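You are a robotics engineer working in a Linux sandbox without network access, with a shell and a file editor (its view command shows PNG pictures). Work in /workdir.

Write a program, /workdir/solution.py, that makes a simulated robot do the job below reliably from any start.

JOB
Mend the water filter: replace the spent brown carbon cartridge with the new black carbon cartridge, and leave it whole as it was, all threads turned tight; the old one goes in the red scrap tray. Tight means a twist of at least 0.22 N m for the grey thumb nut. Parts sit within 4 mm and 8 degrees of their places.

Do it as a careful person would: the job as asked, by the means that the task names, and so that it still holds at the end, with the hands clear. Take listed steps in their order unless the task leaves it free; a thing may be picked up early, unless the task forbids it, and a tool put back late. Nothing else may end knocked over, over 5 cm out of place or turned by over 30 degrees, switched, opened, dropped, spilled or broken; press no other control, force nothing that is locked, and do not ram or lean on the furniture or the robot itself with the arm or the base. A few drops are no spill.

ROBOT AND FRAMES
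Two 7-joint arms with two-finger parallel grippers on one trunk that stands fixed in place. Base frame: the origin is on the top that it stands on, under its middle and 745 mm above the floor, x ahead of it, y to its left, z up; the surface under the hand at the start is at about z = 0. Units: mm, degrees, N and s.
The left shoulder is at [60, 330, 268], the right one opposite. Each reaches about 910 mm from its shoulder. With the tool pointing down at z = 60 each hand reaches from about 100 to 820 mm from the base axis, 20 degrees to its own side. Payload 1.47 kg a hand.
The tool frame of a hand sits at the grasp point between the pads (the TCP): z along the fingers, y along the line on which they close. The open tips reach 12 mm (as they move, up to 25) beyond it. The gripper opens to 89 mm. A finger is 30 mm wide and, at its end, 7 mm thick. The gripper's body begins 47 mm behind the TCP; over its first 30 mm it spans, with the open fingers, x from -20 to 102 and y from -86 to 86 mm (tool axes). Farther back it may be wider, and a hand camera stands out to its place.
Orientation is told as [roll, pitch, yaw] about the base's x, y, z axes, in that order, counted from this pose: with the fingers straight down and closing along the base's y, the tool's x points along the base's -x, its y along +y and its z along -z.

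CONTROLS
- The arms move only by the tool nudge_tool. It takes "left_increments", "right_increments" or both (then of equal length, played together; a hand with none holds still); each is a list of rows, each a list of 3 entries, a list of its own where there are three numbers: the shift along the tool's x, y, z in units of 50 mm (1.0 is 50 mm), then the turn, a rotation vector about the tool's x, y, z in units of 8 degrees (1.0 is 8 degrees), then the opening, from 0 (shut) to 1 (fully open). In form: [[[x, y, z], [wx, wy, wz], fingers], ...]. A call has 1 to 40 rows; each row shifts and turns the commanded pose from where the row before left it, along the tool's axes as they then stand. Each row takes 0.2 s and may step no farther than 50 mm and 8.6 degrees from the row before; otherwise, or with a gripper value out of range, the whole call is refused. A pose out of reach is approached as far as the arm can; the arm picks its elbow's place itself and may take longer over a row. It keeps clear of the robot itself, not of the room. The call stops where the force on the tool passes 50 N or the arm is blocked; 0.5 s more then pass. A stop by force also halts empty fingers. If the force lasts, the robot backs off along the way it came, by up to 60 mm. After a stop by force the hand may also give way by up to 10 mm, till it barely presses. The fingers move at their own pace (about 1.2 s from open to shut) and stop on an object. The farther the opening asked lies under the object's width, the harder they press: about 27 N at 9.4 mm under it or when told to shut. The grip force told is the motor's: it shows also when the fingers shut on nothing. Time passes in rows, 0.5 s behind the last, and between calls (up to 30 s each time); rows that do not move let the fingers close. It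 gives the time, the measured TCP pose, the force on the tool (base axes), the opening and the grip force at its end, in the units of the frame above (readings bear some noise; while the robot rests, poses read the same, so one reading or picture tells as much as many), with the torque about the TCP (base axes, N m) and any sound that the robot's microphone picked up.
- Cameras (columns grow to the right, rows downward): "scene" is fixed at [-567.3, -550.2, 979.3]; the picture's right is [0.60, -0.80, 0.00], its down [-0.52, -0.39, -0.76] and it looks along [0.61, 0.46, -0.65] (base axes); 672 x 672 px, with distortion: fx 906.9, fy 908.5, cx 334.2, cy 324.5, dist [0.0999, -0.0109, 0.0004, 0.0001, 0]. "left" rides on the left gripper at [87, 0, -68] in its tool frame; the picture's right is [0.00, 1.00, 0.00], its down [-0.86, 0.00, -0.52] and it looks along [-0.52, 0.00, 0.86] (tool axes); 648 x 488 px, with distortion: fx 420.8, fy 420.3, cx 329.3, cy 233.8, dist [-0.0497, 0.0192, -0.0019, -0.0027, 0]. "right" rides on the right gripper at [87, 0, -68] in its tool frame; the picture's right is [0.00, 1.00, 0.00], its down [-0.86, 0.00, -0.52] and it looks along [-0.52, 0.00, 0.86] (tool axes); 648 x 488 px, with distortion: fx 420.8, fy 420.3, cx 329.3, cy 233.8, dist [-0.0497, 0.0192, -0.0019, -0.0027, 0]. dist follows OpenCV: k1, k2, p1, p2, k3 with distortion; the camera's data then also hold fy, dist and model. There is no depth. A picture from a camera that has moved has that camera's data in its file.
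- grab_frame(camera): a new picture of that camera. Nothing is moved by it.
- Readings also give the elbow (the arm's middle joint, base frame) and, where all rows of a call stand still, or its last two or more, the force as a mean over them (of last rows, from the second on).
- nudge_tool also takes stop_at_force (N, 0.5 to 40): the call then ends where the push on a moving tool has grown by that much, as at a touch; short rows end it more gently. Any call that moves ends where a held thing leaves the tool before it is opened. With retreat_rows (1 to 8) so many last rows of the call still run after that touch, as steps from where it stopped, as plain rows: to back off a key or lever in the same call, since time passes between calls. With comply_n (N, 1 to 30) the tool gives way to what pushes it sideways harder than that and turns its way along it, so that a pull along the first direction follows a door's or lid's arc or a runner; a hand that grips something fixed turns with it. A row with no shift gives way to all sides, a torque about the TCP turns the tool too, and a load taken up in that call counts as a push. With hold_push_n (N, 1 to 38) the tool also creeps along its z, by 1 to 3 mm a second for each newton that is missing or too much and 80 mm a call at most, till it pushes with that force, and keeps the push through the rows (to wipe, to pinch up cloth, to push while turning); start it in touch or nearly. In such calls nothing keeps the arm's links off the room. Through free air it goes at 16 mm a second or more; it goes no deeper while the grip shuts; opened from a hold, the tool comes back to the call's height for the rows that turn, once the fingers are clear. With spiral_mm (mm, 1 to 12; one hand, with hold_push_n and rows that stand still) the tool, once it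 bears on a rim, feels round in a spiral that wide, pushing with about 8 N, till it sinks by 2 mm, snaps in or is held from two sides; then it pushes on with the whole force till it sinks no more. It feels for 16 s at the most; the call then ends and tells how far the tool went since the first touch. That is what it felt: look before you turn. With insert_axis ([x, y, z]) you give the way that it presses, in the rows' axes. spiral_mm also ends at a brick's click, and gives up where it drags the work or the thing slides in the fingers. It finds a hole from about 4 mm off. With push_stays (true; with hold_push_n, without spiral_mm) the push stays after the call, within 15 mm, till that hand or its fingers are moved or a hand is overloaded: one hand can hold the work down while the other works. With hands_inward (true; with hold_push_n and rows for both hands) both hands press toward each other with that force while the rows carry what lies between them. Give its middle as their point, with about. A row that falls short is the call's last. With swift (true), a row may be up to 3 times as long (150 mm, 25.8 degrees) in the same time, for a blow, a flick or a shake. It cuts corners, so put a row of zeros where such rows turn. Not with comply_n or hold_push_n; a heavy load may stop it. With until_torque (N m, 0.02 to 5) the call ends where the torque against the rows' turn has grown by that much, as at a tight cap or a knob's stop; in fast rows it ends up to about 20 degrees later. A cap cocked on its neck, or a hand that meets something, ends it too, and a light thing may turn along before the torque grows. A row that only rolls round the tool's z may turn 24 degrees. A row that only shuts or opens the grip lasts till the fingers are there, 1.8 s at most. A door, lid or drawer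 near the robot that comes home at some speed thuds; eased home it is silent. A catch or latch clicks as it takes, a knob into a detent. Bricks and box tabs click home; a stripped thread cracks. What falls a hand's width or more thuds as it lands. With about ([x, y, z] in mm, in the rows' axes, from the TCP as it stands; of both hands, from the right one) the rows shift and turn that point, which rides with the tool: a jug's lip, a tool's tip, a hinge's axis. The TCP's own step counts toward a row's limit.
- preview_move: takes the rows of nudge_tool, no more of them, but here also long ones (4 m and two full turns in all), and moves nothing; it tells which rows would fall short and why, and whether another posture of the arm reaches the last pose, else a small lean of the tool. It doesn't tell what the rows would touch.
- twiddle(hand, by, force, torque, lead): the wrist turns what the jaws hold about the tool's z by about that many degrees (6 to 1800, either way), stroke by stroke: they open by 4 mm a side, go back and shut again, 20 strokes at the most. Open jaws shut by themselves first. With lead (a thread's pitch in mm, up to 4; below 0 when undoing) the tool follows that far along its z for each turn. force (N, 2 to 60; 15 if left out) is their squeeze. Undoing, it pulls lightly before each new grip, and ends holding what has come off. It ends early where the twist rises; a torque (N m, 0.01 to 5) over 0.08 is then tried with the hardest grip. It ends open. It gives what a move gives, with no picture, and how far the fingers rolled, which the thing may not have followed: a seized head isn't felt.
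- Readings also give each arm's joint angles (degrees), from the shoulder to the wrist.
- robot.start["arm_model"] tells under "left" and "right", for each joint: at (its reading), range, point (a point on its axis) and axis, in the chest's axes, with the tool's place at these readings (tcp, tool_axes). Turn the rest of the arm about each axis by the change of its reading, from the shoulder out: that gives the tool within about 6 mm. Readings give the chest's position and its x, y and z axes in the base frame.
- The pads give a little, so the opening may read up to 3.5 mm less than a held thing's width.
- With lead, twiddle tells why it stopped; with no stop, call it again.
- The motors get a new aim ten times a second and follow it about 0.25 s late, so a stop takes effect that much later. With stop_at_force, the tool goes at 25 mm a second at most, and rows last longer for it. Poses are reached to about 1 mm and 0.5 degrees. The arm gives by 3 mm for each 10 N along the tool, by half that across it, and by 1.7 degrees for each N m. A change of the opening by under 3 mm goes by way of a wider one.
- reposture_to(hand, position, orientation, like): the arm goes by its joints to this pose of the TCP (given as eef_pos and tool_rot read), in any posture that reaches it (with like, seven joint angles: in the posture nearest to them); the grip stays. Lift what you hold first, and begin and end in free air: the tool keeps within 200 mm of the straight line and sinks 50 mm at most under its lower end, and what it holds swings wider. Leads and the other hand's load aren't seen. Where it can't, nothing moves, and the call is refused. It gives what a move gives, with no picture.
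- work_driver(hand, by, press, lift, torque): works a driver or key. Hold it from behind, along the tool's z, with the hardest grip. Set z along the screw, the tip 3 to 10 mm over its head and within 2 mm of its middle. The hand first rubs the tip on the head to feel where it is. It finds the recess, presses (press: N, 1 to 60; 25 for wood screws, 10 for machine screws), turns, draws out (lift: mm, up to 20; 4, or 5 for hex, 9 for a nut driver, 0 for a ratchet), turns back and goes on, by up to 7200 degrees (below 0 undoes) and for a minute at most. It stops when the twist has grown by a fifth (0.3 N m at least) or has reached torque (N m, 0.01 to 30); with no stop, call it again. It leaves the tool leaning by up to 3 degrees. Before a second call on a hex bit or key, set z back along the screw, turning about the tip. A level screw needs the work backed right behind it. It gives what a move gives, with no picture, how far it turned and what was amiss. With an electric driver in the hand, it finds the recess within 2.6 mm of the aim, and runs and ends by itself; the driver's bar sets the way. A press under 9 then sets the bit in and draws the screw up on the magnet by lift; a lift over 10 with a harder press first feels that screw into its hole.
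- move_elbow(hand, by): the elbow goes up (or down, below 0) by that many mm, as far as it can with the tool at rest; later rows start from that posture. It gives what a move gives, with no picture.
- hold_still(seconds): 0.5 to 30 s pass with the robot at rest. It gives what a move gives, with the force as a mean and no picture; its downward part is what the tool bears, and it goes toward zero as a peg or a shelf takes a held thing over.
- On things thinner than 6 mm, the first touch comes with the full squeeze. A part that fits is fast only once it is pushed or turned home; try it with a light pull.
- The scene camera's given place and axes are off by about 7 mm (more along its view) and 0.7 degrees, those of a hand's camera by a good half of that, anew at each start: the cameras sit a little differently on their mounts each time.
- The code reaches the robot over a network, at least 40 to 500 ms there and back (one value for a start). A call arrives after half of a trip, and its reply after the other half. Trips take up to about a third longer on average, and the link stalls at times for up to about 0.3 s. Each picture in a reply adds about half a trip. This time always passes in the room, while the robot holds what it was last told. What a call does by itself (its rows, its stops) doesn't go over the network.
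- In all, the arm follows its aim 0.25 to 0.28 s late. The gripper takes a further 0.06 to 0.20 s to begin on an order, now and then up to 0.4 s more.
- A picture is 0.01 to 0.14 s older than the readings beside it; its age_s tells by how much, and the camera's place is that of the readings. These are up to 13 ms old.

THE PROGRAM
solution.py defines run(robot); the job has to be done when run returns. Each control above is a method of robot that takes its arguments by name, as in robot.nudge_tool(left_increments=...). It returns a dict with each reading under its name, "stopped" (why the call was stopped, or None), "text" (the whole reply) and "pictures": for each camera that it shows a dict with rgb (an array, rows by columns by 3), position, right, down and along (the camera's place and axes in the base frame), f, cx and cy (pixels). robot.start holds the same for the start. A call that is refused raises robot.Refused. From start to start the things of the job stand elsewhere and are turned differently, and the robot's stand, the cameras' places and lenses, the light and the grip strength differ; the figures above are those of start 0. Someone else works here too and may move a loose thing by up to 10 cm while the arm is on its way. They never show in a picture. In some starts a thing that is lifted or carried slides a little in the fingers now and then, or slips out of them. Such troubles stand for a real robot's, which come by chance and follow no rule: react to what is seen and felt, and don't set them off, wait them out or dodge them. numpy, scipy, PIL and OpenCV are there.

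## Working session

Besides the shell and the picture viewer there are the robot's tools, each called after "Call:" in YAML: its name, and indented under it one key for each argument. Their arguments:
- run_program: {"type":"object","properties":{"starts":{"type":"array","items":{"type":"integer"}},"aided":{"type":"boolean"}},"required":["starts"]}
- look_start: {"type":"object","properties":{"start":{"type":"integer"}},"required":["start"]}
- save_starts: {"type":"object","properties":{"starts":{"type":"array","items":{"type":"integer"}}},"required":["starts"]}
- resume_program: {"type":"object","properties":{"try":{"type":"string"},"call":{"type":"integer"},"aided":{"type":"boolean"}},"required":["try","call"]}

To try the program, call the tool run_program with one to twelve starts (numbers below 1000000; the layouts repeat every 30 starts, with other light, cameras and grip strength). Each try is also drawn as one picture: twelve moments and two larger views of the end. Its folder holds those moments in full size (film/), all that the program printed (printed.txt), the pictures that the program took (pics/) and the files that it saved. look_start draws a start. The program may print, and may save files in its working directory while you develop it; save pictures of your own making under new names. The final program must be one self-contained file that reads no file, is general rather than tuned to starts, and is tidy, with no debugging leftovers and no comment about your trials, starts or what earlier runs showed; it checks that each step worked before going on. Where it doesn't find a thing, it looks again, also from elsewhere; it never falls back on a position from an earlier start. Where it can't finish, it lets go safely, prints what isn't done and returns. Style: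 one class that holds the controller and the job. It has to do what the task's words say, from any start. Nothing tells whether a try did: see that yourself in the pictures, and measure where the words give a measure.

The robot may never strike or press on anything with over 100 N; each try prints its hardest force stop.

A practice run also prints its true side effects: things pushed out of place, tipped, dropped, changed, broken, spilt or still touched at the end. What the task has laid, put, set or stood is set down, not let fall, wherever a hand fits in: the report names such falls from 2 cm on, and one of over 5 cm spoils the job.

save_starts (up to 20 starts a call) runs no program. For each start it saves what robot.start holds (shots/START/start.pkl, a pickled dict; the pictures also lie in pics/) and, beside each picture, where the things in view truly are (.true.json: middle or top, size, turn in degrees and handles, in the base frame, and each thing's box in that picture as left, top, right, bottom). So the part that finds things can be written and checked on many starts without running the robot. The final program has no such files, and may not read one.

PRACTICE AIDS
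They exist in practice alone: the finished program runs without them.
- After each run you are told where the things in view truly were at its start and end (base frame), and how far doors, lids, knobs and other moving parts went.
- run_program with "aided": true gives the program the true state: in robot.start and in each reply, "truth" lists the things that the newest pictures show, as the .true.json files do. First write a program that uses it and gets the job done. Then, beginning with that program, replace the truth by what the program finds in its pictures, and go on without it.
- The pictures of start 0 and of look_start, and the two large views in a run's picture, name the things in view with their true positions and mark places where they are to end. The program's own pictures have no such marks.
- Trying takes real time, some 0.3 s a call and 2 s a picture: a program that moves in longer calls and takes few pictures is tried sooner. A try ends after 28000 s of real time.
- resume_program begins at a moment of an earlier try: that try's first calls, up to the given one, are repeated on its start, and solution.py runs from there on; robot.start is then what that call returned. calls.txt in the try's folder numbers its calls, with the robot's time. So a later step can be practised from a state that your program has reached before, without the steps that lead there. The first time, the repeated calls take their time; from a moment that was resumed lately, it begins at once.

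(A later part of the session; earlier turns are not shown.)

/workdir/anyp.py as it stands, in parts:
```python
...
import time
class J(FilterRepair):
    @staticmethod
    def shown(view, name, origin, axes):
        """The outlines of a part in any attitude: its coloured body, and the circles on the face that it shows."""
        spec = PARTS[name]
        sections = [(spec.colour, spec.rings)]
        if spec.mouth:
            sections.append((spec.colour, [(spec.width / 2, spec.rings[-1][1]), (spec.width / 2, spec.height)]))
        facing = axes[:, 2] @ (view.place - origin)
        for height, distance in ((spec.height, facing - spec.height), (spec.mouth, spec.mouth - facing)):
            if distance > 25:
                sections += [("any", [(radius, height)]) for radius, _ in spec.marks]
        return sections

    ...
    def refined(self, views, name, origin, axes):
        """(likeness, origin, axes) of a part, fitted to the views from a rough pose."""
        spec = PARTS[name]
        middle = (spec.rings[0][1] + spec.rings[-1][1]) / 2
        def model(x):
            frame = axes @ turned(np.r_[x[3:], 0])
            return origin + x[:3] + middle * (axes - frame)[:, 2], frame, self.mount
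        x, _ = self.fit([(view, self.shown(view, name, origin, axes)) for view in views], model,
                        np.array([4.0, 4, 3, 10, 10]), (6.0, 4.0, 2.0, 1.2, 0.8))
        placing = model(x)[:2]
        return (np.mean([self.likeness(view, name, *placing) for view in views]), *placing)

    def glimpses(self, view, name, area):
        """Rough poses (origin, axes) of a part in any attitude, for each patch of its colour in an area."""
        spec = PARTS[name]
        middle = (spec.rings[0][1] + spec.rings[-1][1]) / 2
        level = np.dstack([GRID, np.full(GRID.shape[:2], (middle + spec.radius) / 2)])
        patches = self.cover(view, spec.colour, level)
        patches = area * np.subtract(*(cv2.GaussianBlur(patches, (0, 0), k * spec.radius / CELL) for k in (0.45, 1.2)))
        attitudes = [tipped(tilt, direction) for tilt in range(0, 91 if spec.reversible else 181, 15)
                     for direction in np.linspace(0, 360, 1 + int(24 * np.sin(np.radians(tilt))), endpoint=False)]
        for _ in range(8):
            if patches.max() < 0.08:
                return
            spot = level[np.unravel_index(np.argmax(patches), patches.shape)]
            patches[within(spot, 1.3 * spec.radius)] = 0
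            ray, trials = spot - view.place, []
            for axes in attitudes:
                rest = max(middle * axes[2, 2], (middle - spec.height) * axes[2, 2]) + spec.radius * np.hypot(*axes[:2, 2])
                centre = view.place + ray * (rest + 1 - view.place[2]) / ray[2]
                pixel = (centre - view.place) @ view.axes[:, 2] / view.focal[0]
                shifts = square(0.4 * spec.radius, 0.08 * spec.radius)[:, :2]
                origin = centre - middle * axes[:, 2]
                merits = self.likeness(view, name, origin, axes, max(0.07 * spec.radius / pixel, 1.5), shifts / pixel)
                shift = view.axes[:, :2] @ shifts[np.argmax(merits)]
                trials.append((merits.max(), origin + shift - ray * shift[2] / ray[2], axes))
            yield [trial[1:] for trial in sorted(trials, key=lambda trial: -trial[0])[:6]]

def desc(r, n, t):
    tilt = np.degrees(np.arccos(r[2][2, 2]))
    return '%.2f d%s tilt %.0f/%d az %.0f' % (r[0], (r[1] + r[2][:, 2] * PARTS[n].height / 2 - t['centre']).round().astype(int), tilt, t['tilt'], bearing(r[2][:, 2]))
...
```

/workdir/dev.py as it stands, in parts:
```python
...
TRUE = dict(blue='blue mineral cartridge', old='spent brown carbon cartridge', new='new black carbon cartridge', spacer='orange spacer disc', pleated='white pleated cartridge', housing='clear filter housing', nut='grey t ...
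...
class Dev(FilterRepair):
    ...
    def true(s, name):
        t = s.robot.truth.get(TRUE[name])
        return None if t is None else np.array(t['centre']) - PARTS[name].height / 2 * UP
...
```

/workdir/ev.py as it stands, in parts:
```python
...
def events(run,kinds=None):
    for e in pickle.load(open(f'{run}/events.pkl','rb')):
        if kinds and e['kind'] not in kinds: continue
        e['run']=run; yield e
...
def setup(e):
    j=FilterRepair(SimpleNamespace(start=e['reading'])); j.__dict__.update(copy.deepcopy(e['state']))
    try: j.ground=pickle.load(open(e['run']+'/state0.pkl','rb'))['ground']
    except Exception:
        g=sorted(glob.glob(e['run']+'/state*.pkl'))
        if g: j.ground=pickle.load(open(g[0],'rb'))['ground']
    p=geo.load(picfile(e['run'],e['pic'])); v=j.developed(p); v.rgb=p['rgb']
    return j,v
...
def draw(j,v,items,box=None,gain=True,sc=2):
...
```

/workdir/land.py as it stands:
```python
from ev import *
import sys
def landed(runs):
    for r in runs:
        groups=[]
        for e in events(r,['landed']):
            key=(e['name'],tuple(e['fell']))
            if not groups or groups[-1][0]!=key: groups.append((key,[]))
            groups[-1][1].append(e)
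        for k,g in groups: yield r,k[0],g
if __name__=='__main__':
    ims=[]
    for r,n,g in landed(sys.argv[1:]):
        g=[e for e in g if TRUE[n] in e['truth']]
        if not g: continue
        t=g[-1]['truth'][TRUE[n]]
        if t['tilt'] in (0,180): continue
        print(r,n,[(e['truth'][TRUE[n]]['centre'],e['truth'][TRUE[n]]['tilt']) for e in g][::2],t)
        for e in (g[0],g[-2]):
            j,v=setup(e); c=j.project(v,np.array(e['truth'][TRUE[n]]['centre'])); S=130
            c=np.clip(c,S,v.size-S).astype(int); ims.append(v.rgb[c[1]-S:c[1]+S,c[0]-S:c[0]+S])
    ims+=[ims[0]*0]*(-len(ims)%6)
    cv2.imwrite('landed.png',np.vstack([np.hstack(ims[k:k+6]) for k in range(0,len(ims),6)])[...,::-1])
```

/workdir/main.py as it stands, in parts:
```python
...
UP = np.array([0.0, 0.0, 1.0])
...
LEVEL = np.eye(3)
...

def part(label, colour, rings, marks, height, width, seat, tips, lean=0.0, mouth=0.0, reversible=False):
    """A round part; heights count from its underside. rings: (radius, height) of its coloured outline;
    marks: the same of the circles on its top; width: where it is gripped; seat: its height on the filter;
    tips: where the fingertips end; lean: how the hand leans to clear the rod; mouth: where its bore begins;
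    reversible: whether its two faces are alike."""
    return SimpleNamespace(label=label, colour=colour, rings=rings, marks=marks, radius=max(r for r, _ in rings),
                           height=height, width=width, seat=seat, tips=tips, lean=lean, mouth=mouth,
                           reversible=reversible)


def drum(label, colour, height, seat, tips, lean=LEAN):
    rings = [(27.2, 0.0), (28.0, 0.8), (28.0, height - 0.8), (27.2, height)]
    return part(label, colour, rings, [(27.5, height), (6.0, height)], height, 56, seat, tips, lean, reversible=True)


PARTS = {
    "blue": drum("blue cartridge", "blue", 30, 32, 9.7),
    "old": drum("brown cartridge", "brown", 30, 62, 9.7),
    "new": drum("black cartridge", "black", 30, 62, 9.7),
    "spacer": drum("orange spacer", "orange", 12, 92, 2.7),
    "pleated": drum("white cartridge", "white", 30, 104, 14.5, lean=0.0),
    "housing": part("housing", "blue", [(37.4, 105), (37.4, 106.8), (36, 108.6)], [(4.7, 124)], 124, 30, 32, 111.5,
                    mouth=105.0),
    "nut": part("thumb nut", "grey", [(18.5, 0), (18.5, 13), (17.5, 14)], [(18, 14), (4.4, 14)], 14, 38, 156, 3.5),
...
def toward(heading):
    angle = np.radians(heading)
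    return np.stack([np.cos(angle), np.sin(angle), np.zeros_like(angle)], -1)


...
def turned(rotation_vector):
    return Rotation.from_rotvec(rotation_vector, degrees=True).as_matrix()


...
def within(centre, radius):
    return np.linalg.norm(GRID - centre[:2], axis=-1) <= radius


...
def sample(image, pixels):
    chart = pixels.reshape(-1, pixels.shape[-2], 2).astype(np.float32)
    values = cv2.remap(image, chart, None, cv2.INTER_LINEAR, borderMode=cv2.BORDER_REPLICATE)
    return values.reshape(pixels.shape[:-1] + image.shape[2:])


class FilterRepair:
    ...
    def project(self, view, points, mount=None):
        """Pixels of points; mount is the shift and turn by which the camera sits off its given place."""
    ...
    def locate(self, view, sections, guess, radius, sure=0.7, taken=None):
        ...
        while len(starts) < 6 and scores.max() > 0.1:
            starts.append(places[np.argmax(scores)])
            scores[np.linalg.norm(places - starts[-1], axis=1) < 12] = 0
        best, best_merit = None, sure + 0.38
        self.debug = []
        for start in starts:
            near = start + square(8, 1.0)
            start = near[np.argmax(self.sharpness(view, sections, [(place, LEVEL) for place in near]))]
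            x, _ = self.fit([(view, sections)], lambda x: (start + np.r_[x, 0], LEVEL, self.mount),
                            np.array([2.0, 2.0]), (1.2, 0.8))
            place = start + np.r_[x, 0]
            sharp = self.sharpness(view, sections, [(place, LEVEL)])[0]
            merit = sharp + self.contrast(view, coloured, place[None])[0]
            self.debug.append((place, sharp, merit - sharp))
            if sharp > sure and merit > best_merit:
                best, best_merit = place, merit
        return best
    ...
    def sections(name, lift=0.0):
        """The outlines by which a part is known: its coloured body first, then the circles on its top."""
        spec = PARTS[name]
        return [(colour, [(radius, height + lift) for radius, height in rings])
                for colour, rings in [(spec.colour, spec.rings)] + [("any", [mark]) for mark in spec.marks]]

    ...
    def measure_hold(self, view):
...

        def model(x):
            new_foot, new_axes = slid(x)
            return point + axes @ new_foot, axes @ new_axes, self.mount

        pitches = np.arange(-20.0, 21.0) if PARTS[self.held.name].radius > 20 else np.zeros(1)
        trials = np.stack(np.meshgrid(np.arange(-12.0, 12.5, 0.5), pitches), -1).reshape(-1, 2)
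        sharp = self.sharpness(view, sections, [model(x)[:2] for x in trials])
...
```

```bash
cd /workdir; python3 - <<'E'
s=open('main.py').read()
old=s[s.index('def part(label'):s.index('def drum(')]
new='''def part(label, colour, rings, marks, height, width, seat, tips, lean=0.0, mouth=0.0, neck=(), reversible=False):
    """A round part; heights count from its underside. rings: (radius, height) of its coloured outline;
    marks: the same of the circles on its top; width: where it is gripped; seat: its height on the filter;
    tips: where the fingertips end; lean: how the hand leans to clear the rod; mouth: where its bore begins;
    neck: the rings of a narrower top; reversible: whether its two faces are alike."""
    radius = max(r for r, _ in rings)
    return SimpleNamespace(label=label, colour=colour, rings=rings, marks=marks, radius=radius, height=height,
                           width=width, seat=seat, tips=tips, lean=lean, mouth=mouth, neck=neck,
                           reversible=reversible, hull=np.array([(radius, 0.0), *rings, *neck]),
                           middle=(rings[0][1] + rings[-1][1]) / 2)


'''
s=s.replace(old,new)
s=s.replace("mouth=105.0),","mouth=105.0, neck=[(15, 108.6), (15, 124)]),")
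open('main.py','w').write(s)
a=open('anyp.py').read()
a=a.replace('''        if spec.mouth:
            sections.append((spec.colour, [(spec.width / 2, spec.rings[-1][1]), (spec.width / 2, spec.height)]))
''','''        if spec.neck:
            sections.append((spec.colour, spec.neck))
''')
a=a.replace('''class J(FilterRepair):
''','''def resting(spec, axes):
    """How high the middle of a part's coloured body lies over its lowest point."""
    return np.max(spec.hull @ (np.hypot(*axes[:2, 2]), -axes[2, 2])) + spec.middle * axes[2, 2]
class J(FilterRepair):
''')
old=a[a.index("        middle = (spec.rings[0][1] + spec.rings[-1][1]) / 2\n        def model"):a.index("        x, _ = self.fit")]
a=a.replace(old,'''        def model(x):
            frame = axes @ turned(np.r_[x[3:], 0])
            middle = origin + spec.middle * axes[:, 2] + x[:3]
            middle[2] = resting(spec, frame) + 1 + 4 * np.tanh(x[2] / 4)
            return middle - spec.middle * frame[:, 2], frame, self.mount
''')
a=a.replace("        middle = (spec.rings[0][1] + spec.rings[-1][1]) / 2\n","        middle = spec.middle\n")
a=a.replace("rest = max(middle * axes[2, 2], (middle - spec.height) * axes[2, 2]) + spec.radius * np.hypot(*axes[:2, 2])","rest = resting(spec, axes)")
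open('anyp.py','w').write(a)
E
cat > t14.py <<'E'
from anyp import *
from land import landed
show=[]
for r,n,g in landed(sys.argv[1:]):
    g=[e for e in g if TRUE[n] in e['truth']]
    close=[e for e in g if e['reading']['right_eef_pos'][2]<240]
    if len(close)<2: print(r,n,'few',len(close)); continue
    t=close[0]['truth'][TRUE[n]]
    for pair in (close[:2],close[1:3]):
        if len(pair)<2: continue
        views=[]
        for e in pair:
            j,v=setup(e); j.__class__=J; views.append(v)
        t0=time.time()
        area=within(np.array(t['centre']),40)
        poses=[p for v in views for ps in list(j.glimpses(v,n,area))[:1] for p in ps]
        res=sorted((j.refined(views,n,*p) for p in poses),key=lambda r:-r[0])
        if not res: print(r,n,'none'); continue
        print(r[5:],n,[round(e['state']['pose'][3]) for e in pair],'yaw',t['yaw'],' | '.join(desc(x,n,t) for x in res[:3]),'%.0fs'%(time.time()-t0),flush=True)
        if pair[0] is close[0]:
            b=res[0]
            for v in views: show.append(draw(j,v,[(rings,b[1],b[2],(0,255,0)) for _,rings in j.shown(v,n,*b[1:])],box=(130,130),sc=2))
show += [show[0] * 0] * (-len(show) % 6)
cv2.imwrite('any.png', np.vstack([np.hstack(show[k:k + 6]) for k in range(0, len(show), 6)])[..., ::-1])
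E
OMP_NUM_THREADS=1 python3 t14.py runs/023_*
```

```text
023_start1 nut [78, 48] yaw 30.0 1.43 d[0 0 0] tilt 176/0 az 75 | 1.43 d[0 0 0] tilt 176/0 az 74 | 1.43 d[0 0 0] tilt 176/0 az 81 2s
023_start1 nut [48, -12] yaw 30.0 1.42 d[-1 -1 -2] tilt 178/0 az 32 | 1.42 d[-1 -1 -2] tilt 178/0 az 36 | 1.42 d[-1 -1 -2] tilt 178/0 az 33 1s
023_start1 nut [51, -9] yaw 48.0 1.41 d[ 1 -1  0] tilt 147/33 az -2 | 1.41 d[ 1 -1  0] tilt 147/33 az -2 | 1.41 d[ 1 -1  0] tilt 147/33 az -3 2s
023_start1 nut [-9, 81] yaw 48.0 1.42 d[ 0 -1  0] tilt 147/33 az -2 | 1.42 d[ 0 -1  0] tilt 148/33 az -2 | 1.42 d[ 0 -1  0] tilt 148/33 az -2 2s
023_start1 nut [-2, 118] yaw 119.0 1.42 d[ 0 -1 -1] tilt 179/0 az -2 | 1.42 d[ 0 -1 -1] tilt 179/0 az 1 | 1.41 d[ 0 -1 -1] tilt 179/0 az 4 3s
023_start1 nut [118, 88] yaw 119.0 1.70 d[ 0 -1 -2] tilt 1/0 az 25 | 1.70 d[ 0 -1 -3] tilt 1/0 az 16 | 1.69 d[ 0 -1 -3] tilt 1/0 az 11 4s
023_start11 nut [39, 9] yaw -58.0 1.33 d[ 0  1 -1] tilt 175/0 az 45 | 1.33 d[ 0  1 -1] tilt 175/0 az 44 | 1.33 d[ 0  1 -1] tilt 175/0 az 43 3s
023_start11 nut [9, 99] yaw -58.0 1.41 d[ 0  1 -1] tilt 176/0 az 27 | 1.41 d[ 0  1 -1] tilt 176/0 az 31 | 1.40 d[ 0  1 -1] tilt 3/0 az -144 3s
023_start11 nut [13, 73] yaw -59.0 1.43 d[0 1 0] tilt 176/0 az 43 | 1.43 d[0 1 0] tilt 176/0 az 47 | 1.43 d[0 1 0] tilt 176/0 az 44 3s
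023_start11 nut [73, 13] yaw -59.0 1.44 d[ 0  0 -1] tilt 177/0 az 51 | 1.44 d[ 0  0 -1] tilt 177/0 az 38 | 1.44 d[ 0  0 -1] tilt 177/0 az 39 3s
023_start11 nut [140, 80] yaw -35.0 1.50 d[0 1 0] tilt 0/0 az 140 | 1.50 d[0 1 0] tilt 0/0 az 164 | 1.50 d[0 1 0] tilt 0/0 az 115 2s
023_start11 nut [80, 20] yaw -35.0 1.50 d[ 0  0 -1] tilt 2/0 az 146 | 1.50 d[ 0  0 -1] tilt 2/0 az 150 | 1.50 d[ 0  0 -1] tilt 2/0 az 148 3s
023_start14 cap [-5, 115] yaw -70.0 1.85 d[ 0  1 -1] tilt 92/90 az -159 | 1.85 d[ 0  1 -1] tilt 91/90 az -159 | 1.85 d[ 0  1 -1] tilt 92/90 az -159 2s
023_start14 cap [115, 55] yaw -70.0 1.87 d[ 0  1 -2] tilt 91/90 az -159 | 1.87 d[ 0  1 -2] tilt 91/90 az -159 | 1.86 d[ 0  1 -2] tilt 91/90 az -159 1s
023_start17 cap [42, 12] yaw 132.0 1.72 d[0 0 0] tilt 180/180 az -146 | 1.72 d[0 0 0] tilt 180/180 az -105 | 1.72 d[0 0 3] tilt 0/180 az 59 2s
023_start17 cap [12, 12] yaw 132.0 1.75 d[ 0  0 -1] tilt 179/180 az -2 | 1.74 d[-1  0  2] tilt 2/180 az -173 | 1.74 d[ 0  0 -1] tilt 180/180 az 52 2s
023_start17 cap [169, 79] yaw -59.0 1.61 d[ 0  0 -3] tilt 180/0 az 10 | 1.61 d[ 0  0 -3] tilt 180/0 az -40 | 1.61 d[ 0  0 -3] tilt 180/0 az 82 2s
023_start17 cap [79, 139] yaw -59.0 1.58 d[ 0  0 -3] tilt 179/0 az -20 | 1.58 d[ 0  0 -3] tilt 179/0 az -26 | 1.57 d[ 0  0 -3] tilt 178/0 az -30 2s
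023_start17 cap [43, -17] yaw -55.0 1.75 d[ 1  0 -3] tilt 178/0 az 9 | 1.75 d[ 1  0 -3] tilt 178/0 az 7 | 1.75 d[ 1  0 -3] tilt 179/0 az 8 2s
023_start17 cap [-17, 73] yaw -55.0 1.66 d[ 1  0 -3] tilt 180/0 az -165 | 1.66 d[ 1  0 -3] tilt 180/0 az 15 | 1.66 d[ 1  0 -3] tilt 180/0 az 98 2s
runs/023_start2 cap few 1
023_start24 cap [157, 67] yaw -81.0 1.85 d[ 0  0 -3] tilt 180/0 az -58 | 1.85 d[ 0  0 -3] tilt 180/0 az 96 | 1.85 d[ 0  0 -3] tilt 180/0 az -24 2s
023_start24 cap [67, 7] yaw -81.0 1.84 d[ 0  0 -3] tilt 180/0 az 58 | 1.83 d[ 0  0 -3] tilt 180/0 az -163 | 1.83 d[ 0  0 -3] tilt 180/0 az -159 2s
023_start24 cap [156, 66] yaw -80.0 1.82 d[ 0  0 -3] tilt 180/0 az -96 | 1.81 d[ 0  0 -3] tilt 180/0 az -61 | 1.81 d[ 0  0 -3] tilt 180/0 az -51 2s
023_start24 cap [66, 6] yaw -80.0 1.82 d[ 0  0 -3] tilt 180/0 az -107 | 1.82 d[ 0  0 -3] tilt 180/0 az -173 | 1.81 d[ 0  0 -3] tilt 180/0 az -117 2s
023_start24 cap [30, 0] yaw -135.0 1.79 d[ 1  0 -3] tilt 179/0 az -59 | 1.79 d[ 1  0 -3] tilt 178/0 az -59 | 1.79 d[ 1  0 -3] tilt 179/0 az -74 2s
023_start24 cap [0, 60] yaw -135.0 1.82 d[ 1  0 -3] tilt 179/0 az -98 | 1.82 d[ 1  0 -3] tilt 179/0 az -95 | 1.81 d[ 1  0 -3] tilt 179/0 az -88 2s
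023_start5 cap [153, 33] yaw -76.0 1.65 d[0 1 0] tilt 92/90 az -166 | 1.65 d[0 1 0] tilt 91/90 az -166 | 1.65 d[0 1 0] tilt 91/90 az -166 2s
023_start5 cap [33, 63] yaw -76.0 1.79 d[-1  0 -2] tilt 91/90 az -166 | 1.79 d[-1  0 -2] tilt 91/90 az -166 | 1.78 d[-1  0 -2] tilt 91/90 az -165 2s
023_start6 cap [8, 38] yaw -145.0 1.51 d[0 0 0] tilt 177/180 az -15 | 1.50 d[0 0 3] tilt 2/180 az 167 | 1.50 d[0 0 0] tilt 178/180 az -24 2s
023_start6 cap [38, -52] yaw -145.0 1.57 d[0 0 4] tilt 7/180 az 157 | 1.57 d[0 0 4] tilt 7/180 az 155 | 1.57 d[0 0 4] tilt 7/180 az 161 2s
```

View /workdir/any.png

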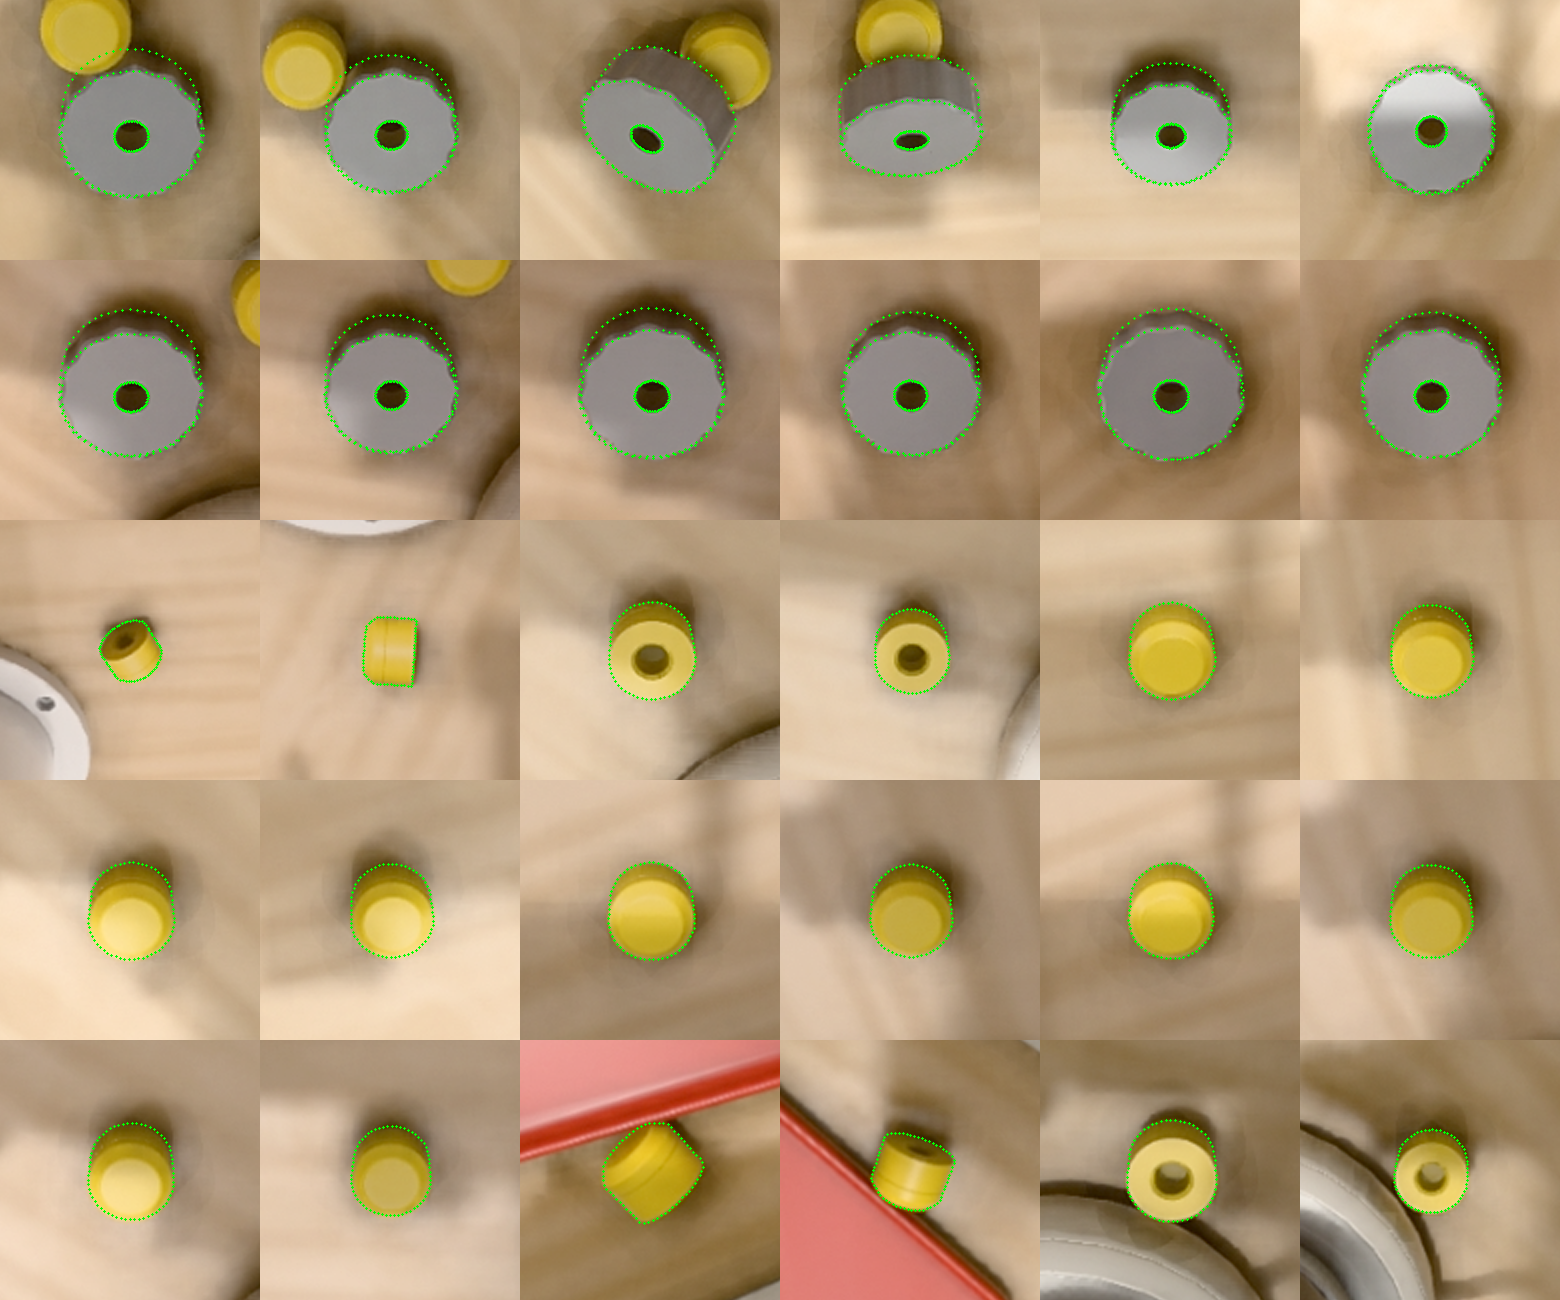

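```bash
cd /workdir; cat > t15.py <<'E'
from anyp import *
from land import landed
np.set_printoptions(precision=2,suppress=True,linewidth=170)
def prof(j,v,n,o,R):
    spec=PARTS[n]; h=spec.height if R[:,2]@(v.place-o)>0 else 0
    rs=np.array([2,3,3.5,4,4.5,5,5.5,6,6.5,7.5]); c=toward(np.arange(0,360,15.))
    p=sample(v.soft,j.project(v,o+(rs[:,None,None]*c+h*UP)@R.T))
    ref=p[-1] if n=='nut' else p[-2]
    return np.linalg.norm(p-ref,axis=-1).mean(1)/np.linalg.norm(ref,axis=-1).mean(), abs(R[:,2]@(v.place-o))/np.linalg.norm(v.place-o)
ims=[]
for r,n,g in landed(sys.argv[1:]):
    g=[e for e in g if TRUE[n] in e['truth']]
    close=[e for e in g if e['reading']['right_eef_pos'][2]<240][:2]
    if len(close)<2: continue
    t=close[0]['truth'][TRUE[n]]; views=[]
    for e in close:
        j,v=setup(e); j.__class__=J; views.append(v)
    area=within(np.array(t['centre']),40)
    b=max((j.refined(views,n,*p) for v in views for ps in list(j.glimpses(v,n,area))[:1] for p in ps[:3]),key=lambda r:r[0])
    for v in views: p,sq=prof(j,v,n,*b[1:]); print(r[5:],n,t['tilt'],p,'%.2f'%sq)
for e in list(events('runs/021_start50',['part']))[-4:]:
    j,v=setup(e); j.__class__=J
    if e['name']=='nut' and TRUE['nut'] in e['truth']:
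        t=e['truth'][TRUE['nut']]; b=j.refined([v],'nut',true(e,'nut'),LEVEL); print('50',t['tilt'],*prof(j,v,'nut',*b[1:]), e['reading']['right_eef_pos'])
        ims.append(draw(j,v,[([(30,7)],b[1],b[2],(0,255,0))],box=(100,100),sc=4))
cv2.imwrite('any.png',np.hstack(ims)[...,::-1])
E
OMP_NUM_THREADS=1 python3 t15.py runs/023_*
```

```text
023_start1 nut 0 [0.63 0.62 0.57 0.43 0.2  0.05 0.01 0.   0.   0.  ] 0.89
023_start1 nut 0 [0.66 0.64 0.58 0.43 0.21 0.05 0.01 0.   0.   0.  ] 0.90
023_start1 nut 33 [0.69 0.61 0.51 0.35 0.18 0.08 0.03 0.   0.   0.  ] 0.62
023_start1 nut 33 [0.65 0.55 0.46 0.32 0.19 0.09 0.04 0.01 0.   0.  ] 0.54
023_start1 nut 0 [0.68 0.63 0.55 0.39 0.19 0.05 0.01 0.   0.   0.  ] 0.85
023_start1 nut 0 [0.66 0.58 0.51 0.37 0.18 0.06 0.02 0.02 0.01 0.  ] 0.99
023_start11 nut 0 [0.67 0.65 0.6  0.44 0.22 0.06 0.01 0.   0.   0.  ] 0.86
023_start11 nut 0 [0.68 0.67 0.61 0.44 0.21 0.06 0.01 0.   0.   0.  ] 0.89
023_start11 nut 0 [0.68 0.67 0.61 0.44 0.2  0.04 0.   0.   0.   0.  ] 0.89
023_start11 nut 0 [0.66 0.63 0.55 0.39 0.19 0.05 0.01 0.   0.   0.  ] 0.90
023_start11 nut 0 [0.61 0.58 0.5  0.34 0.15 0.04 0.01 0.   0.   0.  ] 0.93
023_start11 nut 0 [0.66 0.63 0.55 0.37 0.16 0.03 0.01 0.   0.   0.  ] 0.93
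023_start14 cap 90 [0.31 0.26 0.23 0.19 0.15 0.11 0.06 0.03 0.   0.03] 0.58
023_start14 cap 90 [0.02 0.02 0.02 0.01 0.01 0.01 0.01 0.   0.   0.01] 0.00
023_start17 cap 180 [0.51 0.51 0.5  0.44 0.32 0.19 0.08 0.02 0.   0.  ] 0.91
023_start17 cap 180 [0.6  0.59 0.56 0.47 0.34 0.2  0.09 0.02 0.   0.01] 0.94
023_start17 cap 0 [0.03 0.02 0.02 0.02 0.02 0.02 0.02 0.01 0.   0.03] 0.91
023_start17 cap 0 [0.02 0.02 0.02 0.01 0.01 0.01 0.01 0.01 0.   0.04] 0.92
023_start17 cap 0 [0.07 0.06 0.06 0.05 0.05 0.04 0.04 0.02 0.   0.07] 0.90
023_start17 cap 0 [0.06 0.05 0.05 0.05 0.04 0.04 0.03 0.02 0.   0.08] 0.91
023_start24 cap 0 [0.07 0.04 0.03 0.03 0.02 0.01 0.01 0.01 0.   0.02] 0.92
023_start24 cap 0 [0.02 0.02 0.02 0.02 0.02 0.02 0.02 0.01 0.   0.05] 0.92
023_start24 cap 0 [0.05 0.04 0.03 0.03 0.02 0.02 0.01 0.01 0.   0.02] 0.91
023_start24 cap 0 [0.03 0.03 0.03 0.03 0.03 0.02 0.02 0.02 0.   0.05] 0.92
023_start24 cap 0 [0.1  0.09 0.08 0.07 0.07 0.06 0.05 0.03 0.   0.08] 0.92
023_start24 cap 0 [0.05 0.05 0.05 0.05 0.05 0.05 0.04 0.03 0.   0.06] 0.92
023_start5 cap 90 [0.11 0.09 0.09 0.08 0.07 0.06 0.04 0.02 0.   0.08] 0.31
023_start5 cap 90 [0.24 0.19 0.15 0.12 0.09 0.07 0.05 0.02 0.   0.04] 0.32
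023_start6 cap 180 [0.5  0.36 0.28 0.2  0.15 0.11 0.07 0.03 0.   0.06] 0.90
023_start6 cap 180 [0.42 0.36 0.3  0.23 0.16 0.09 0.05 0.02 0.   0.01] 0.94
50 0 [0.17 0.13 0.11 0.09 0.08 0.07 0.06 0.04 0.03 0.  ] 0.9644841542640795 [209.0, -30.6, 244.4]
50 180 [0.6  0.56 0.51 0.43 0.3  0.17 0.07 0.03 0.01 0.  ] 0.9105844448145503 [131.1, 46.7, 163.6]
```

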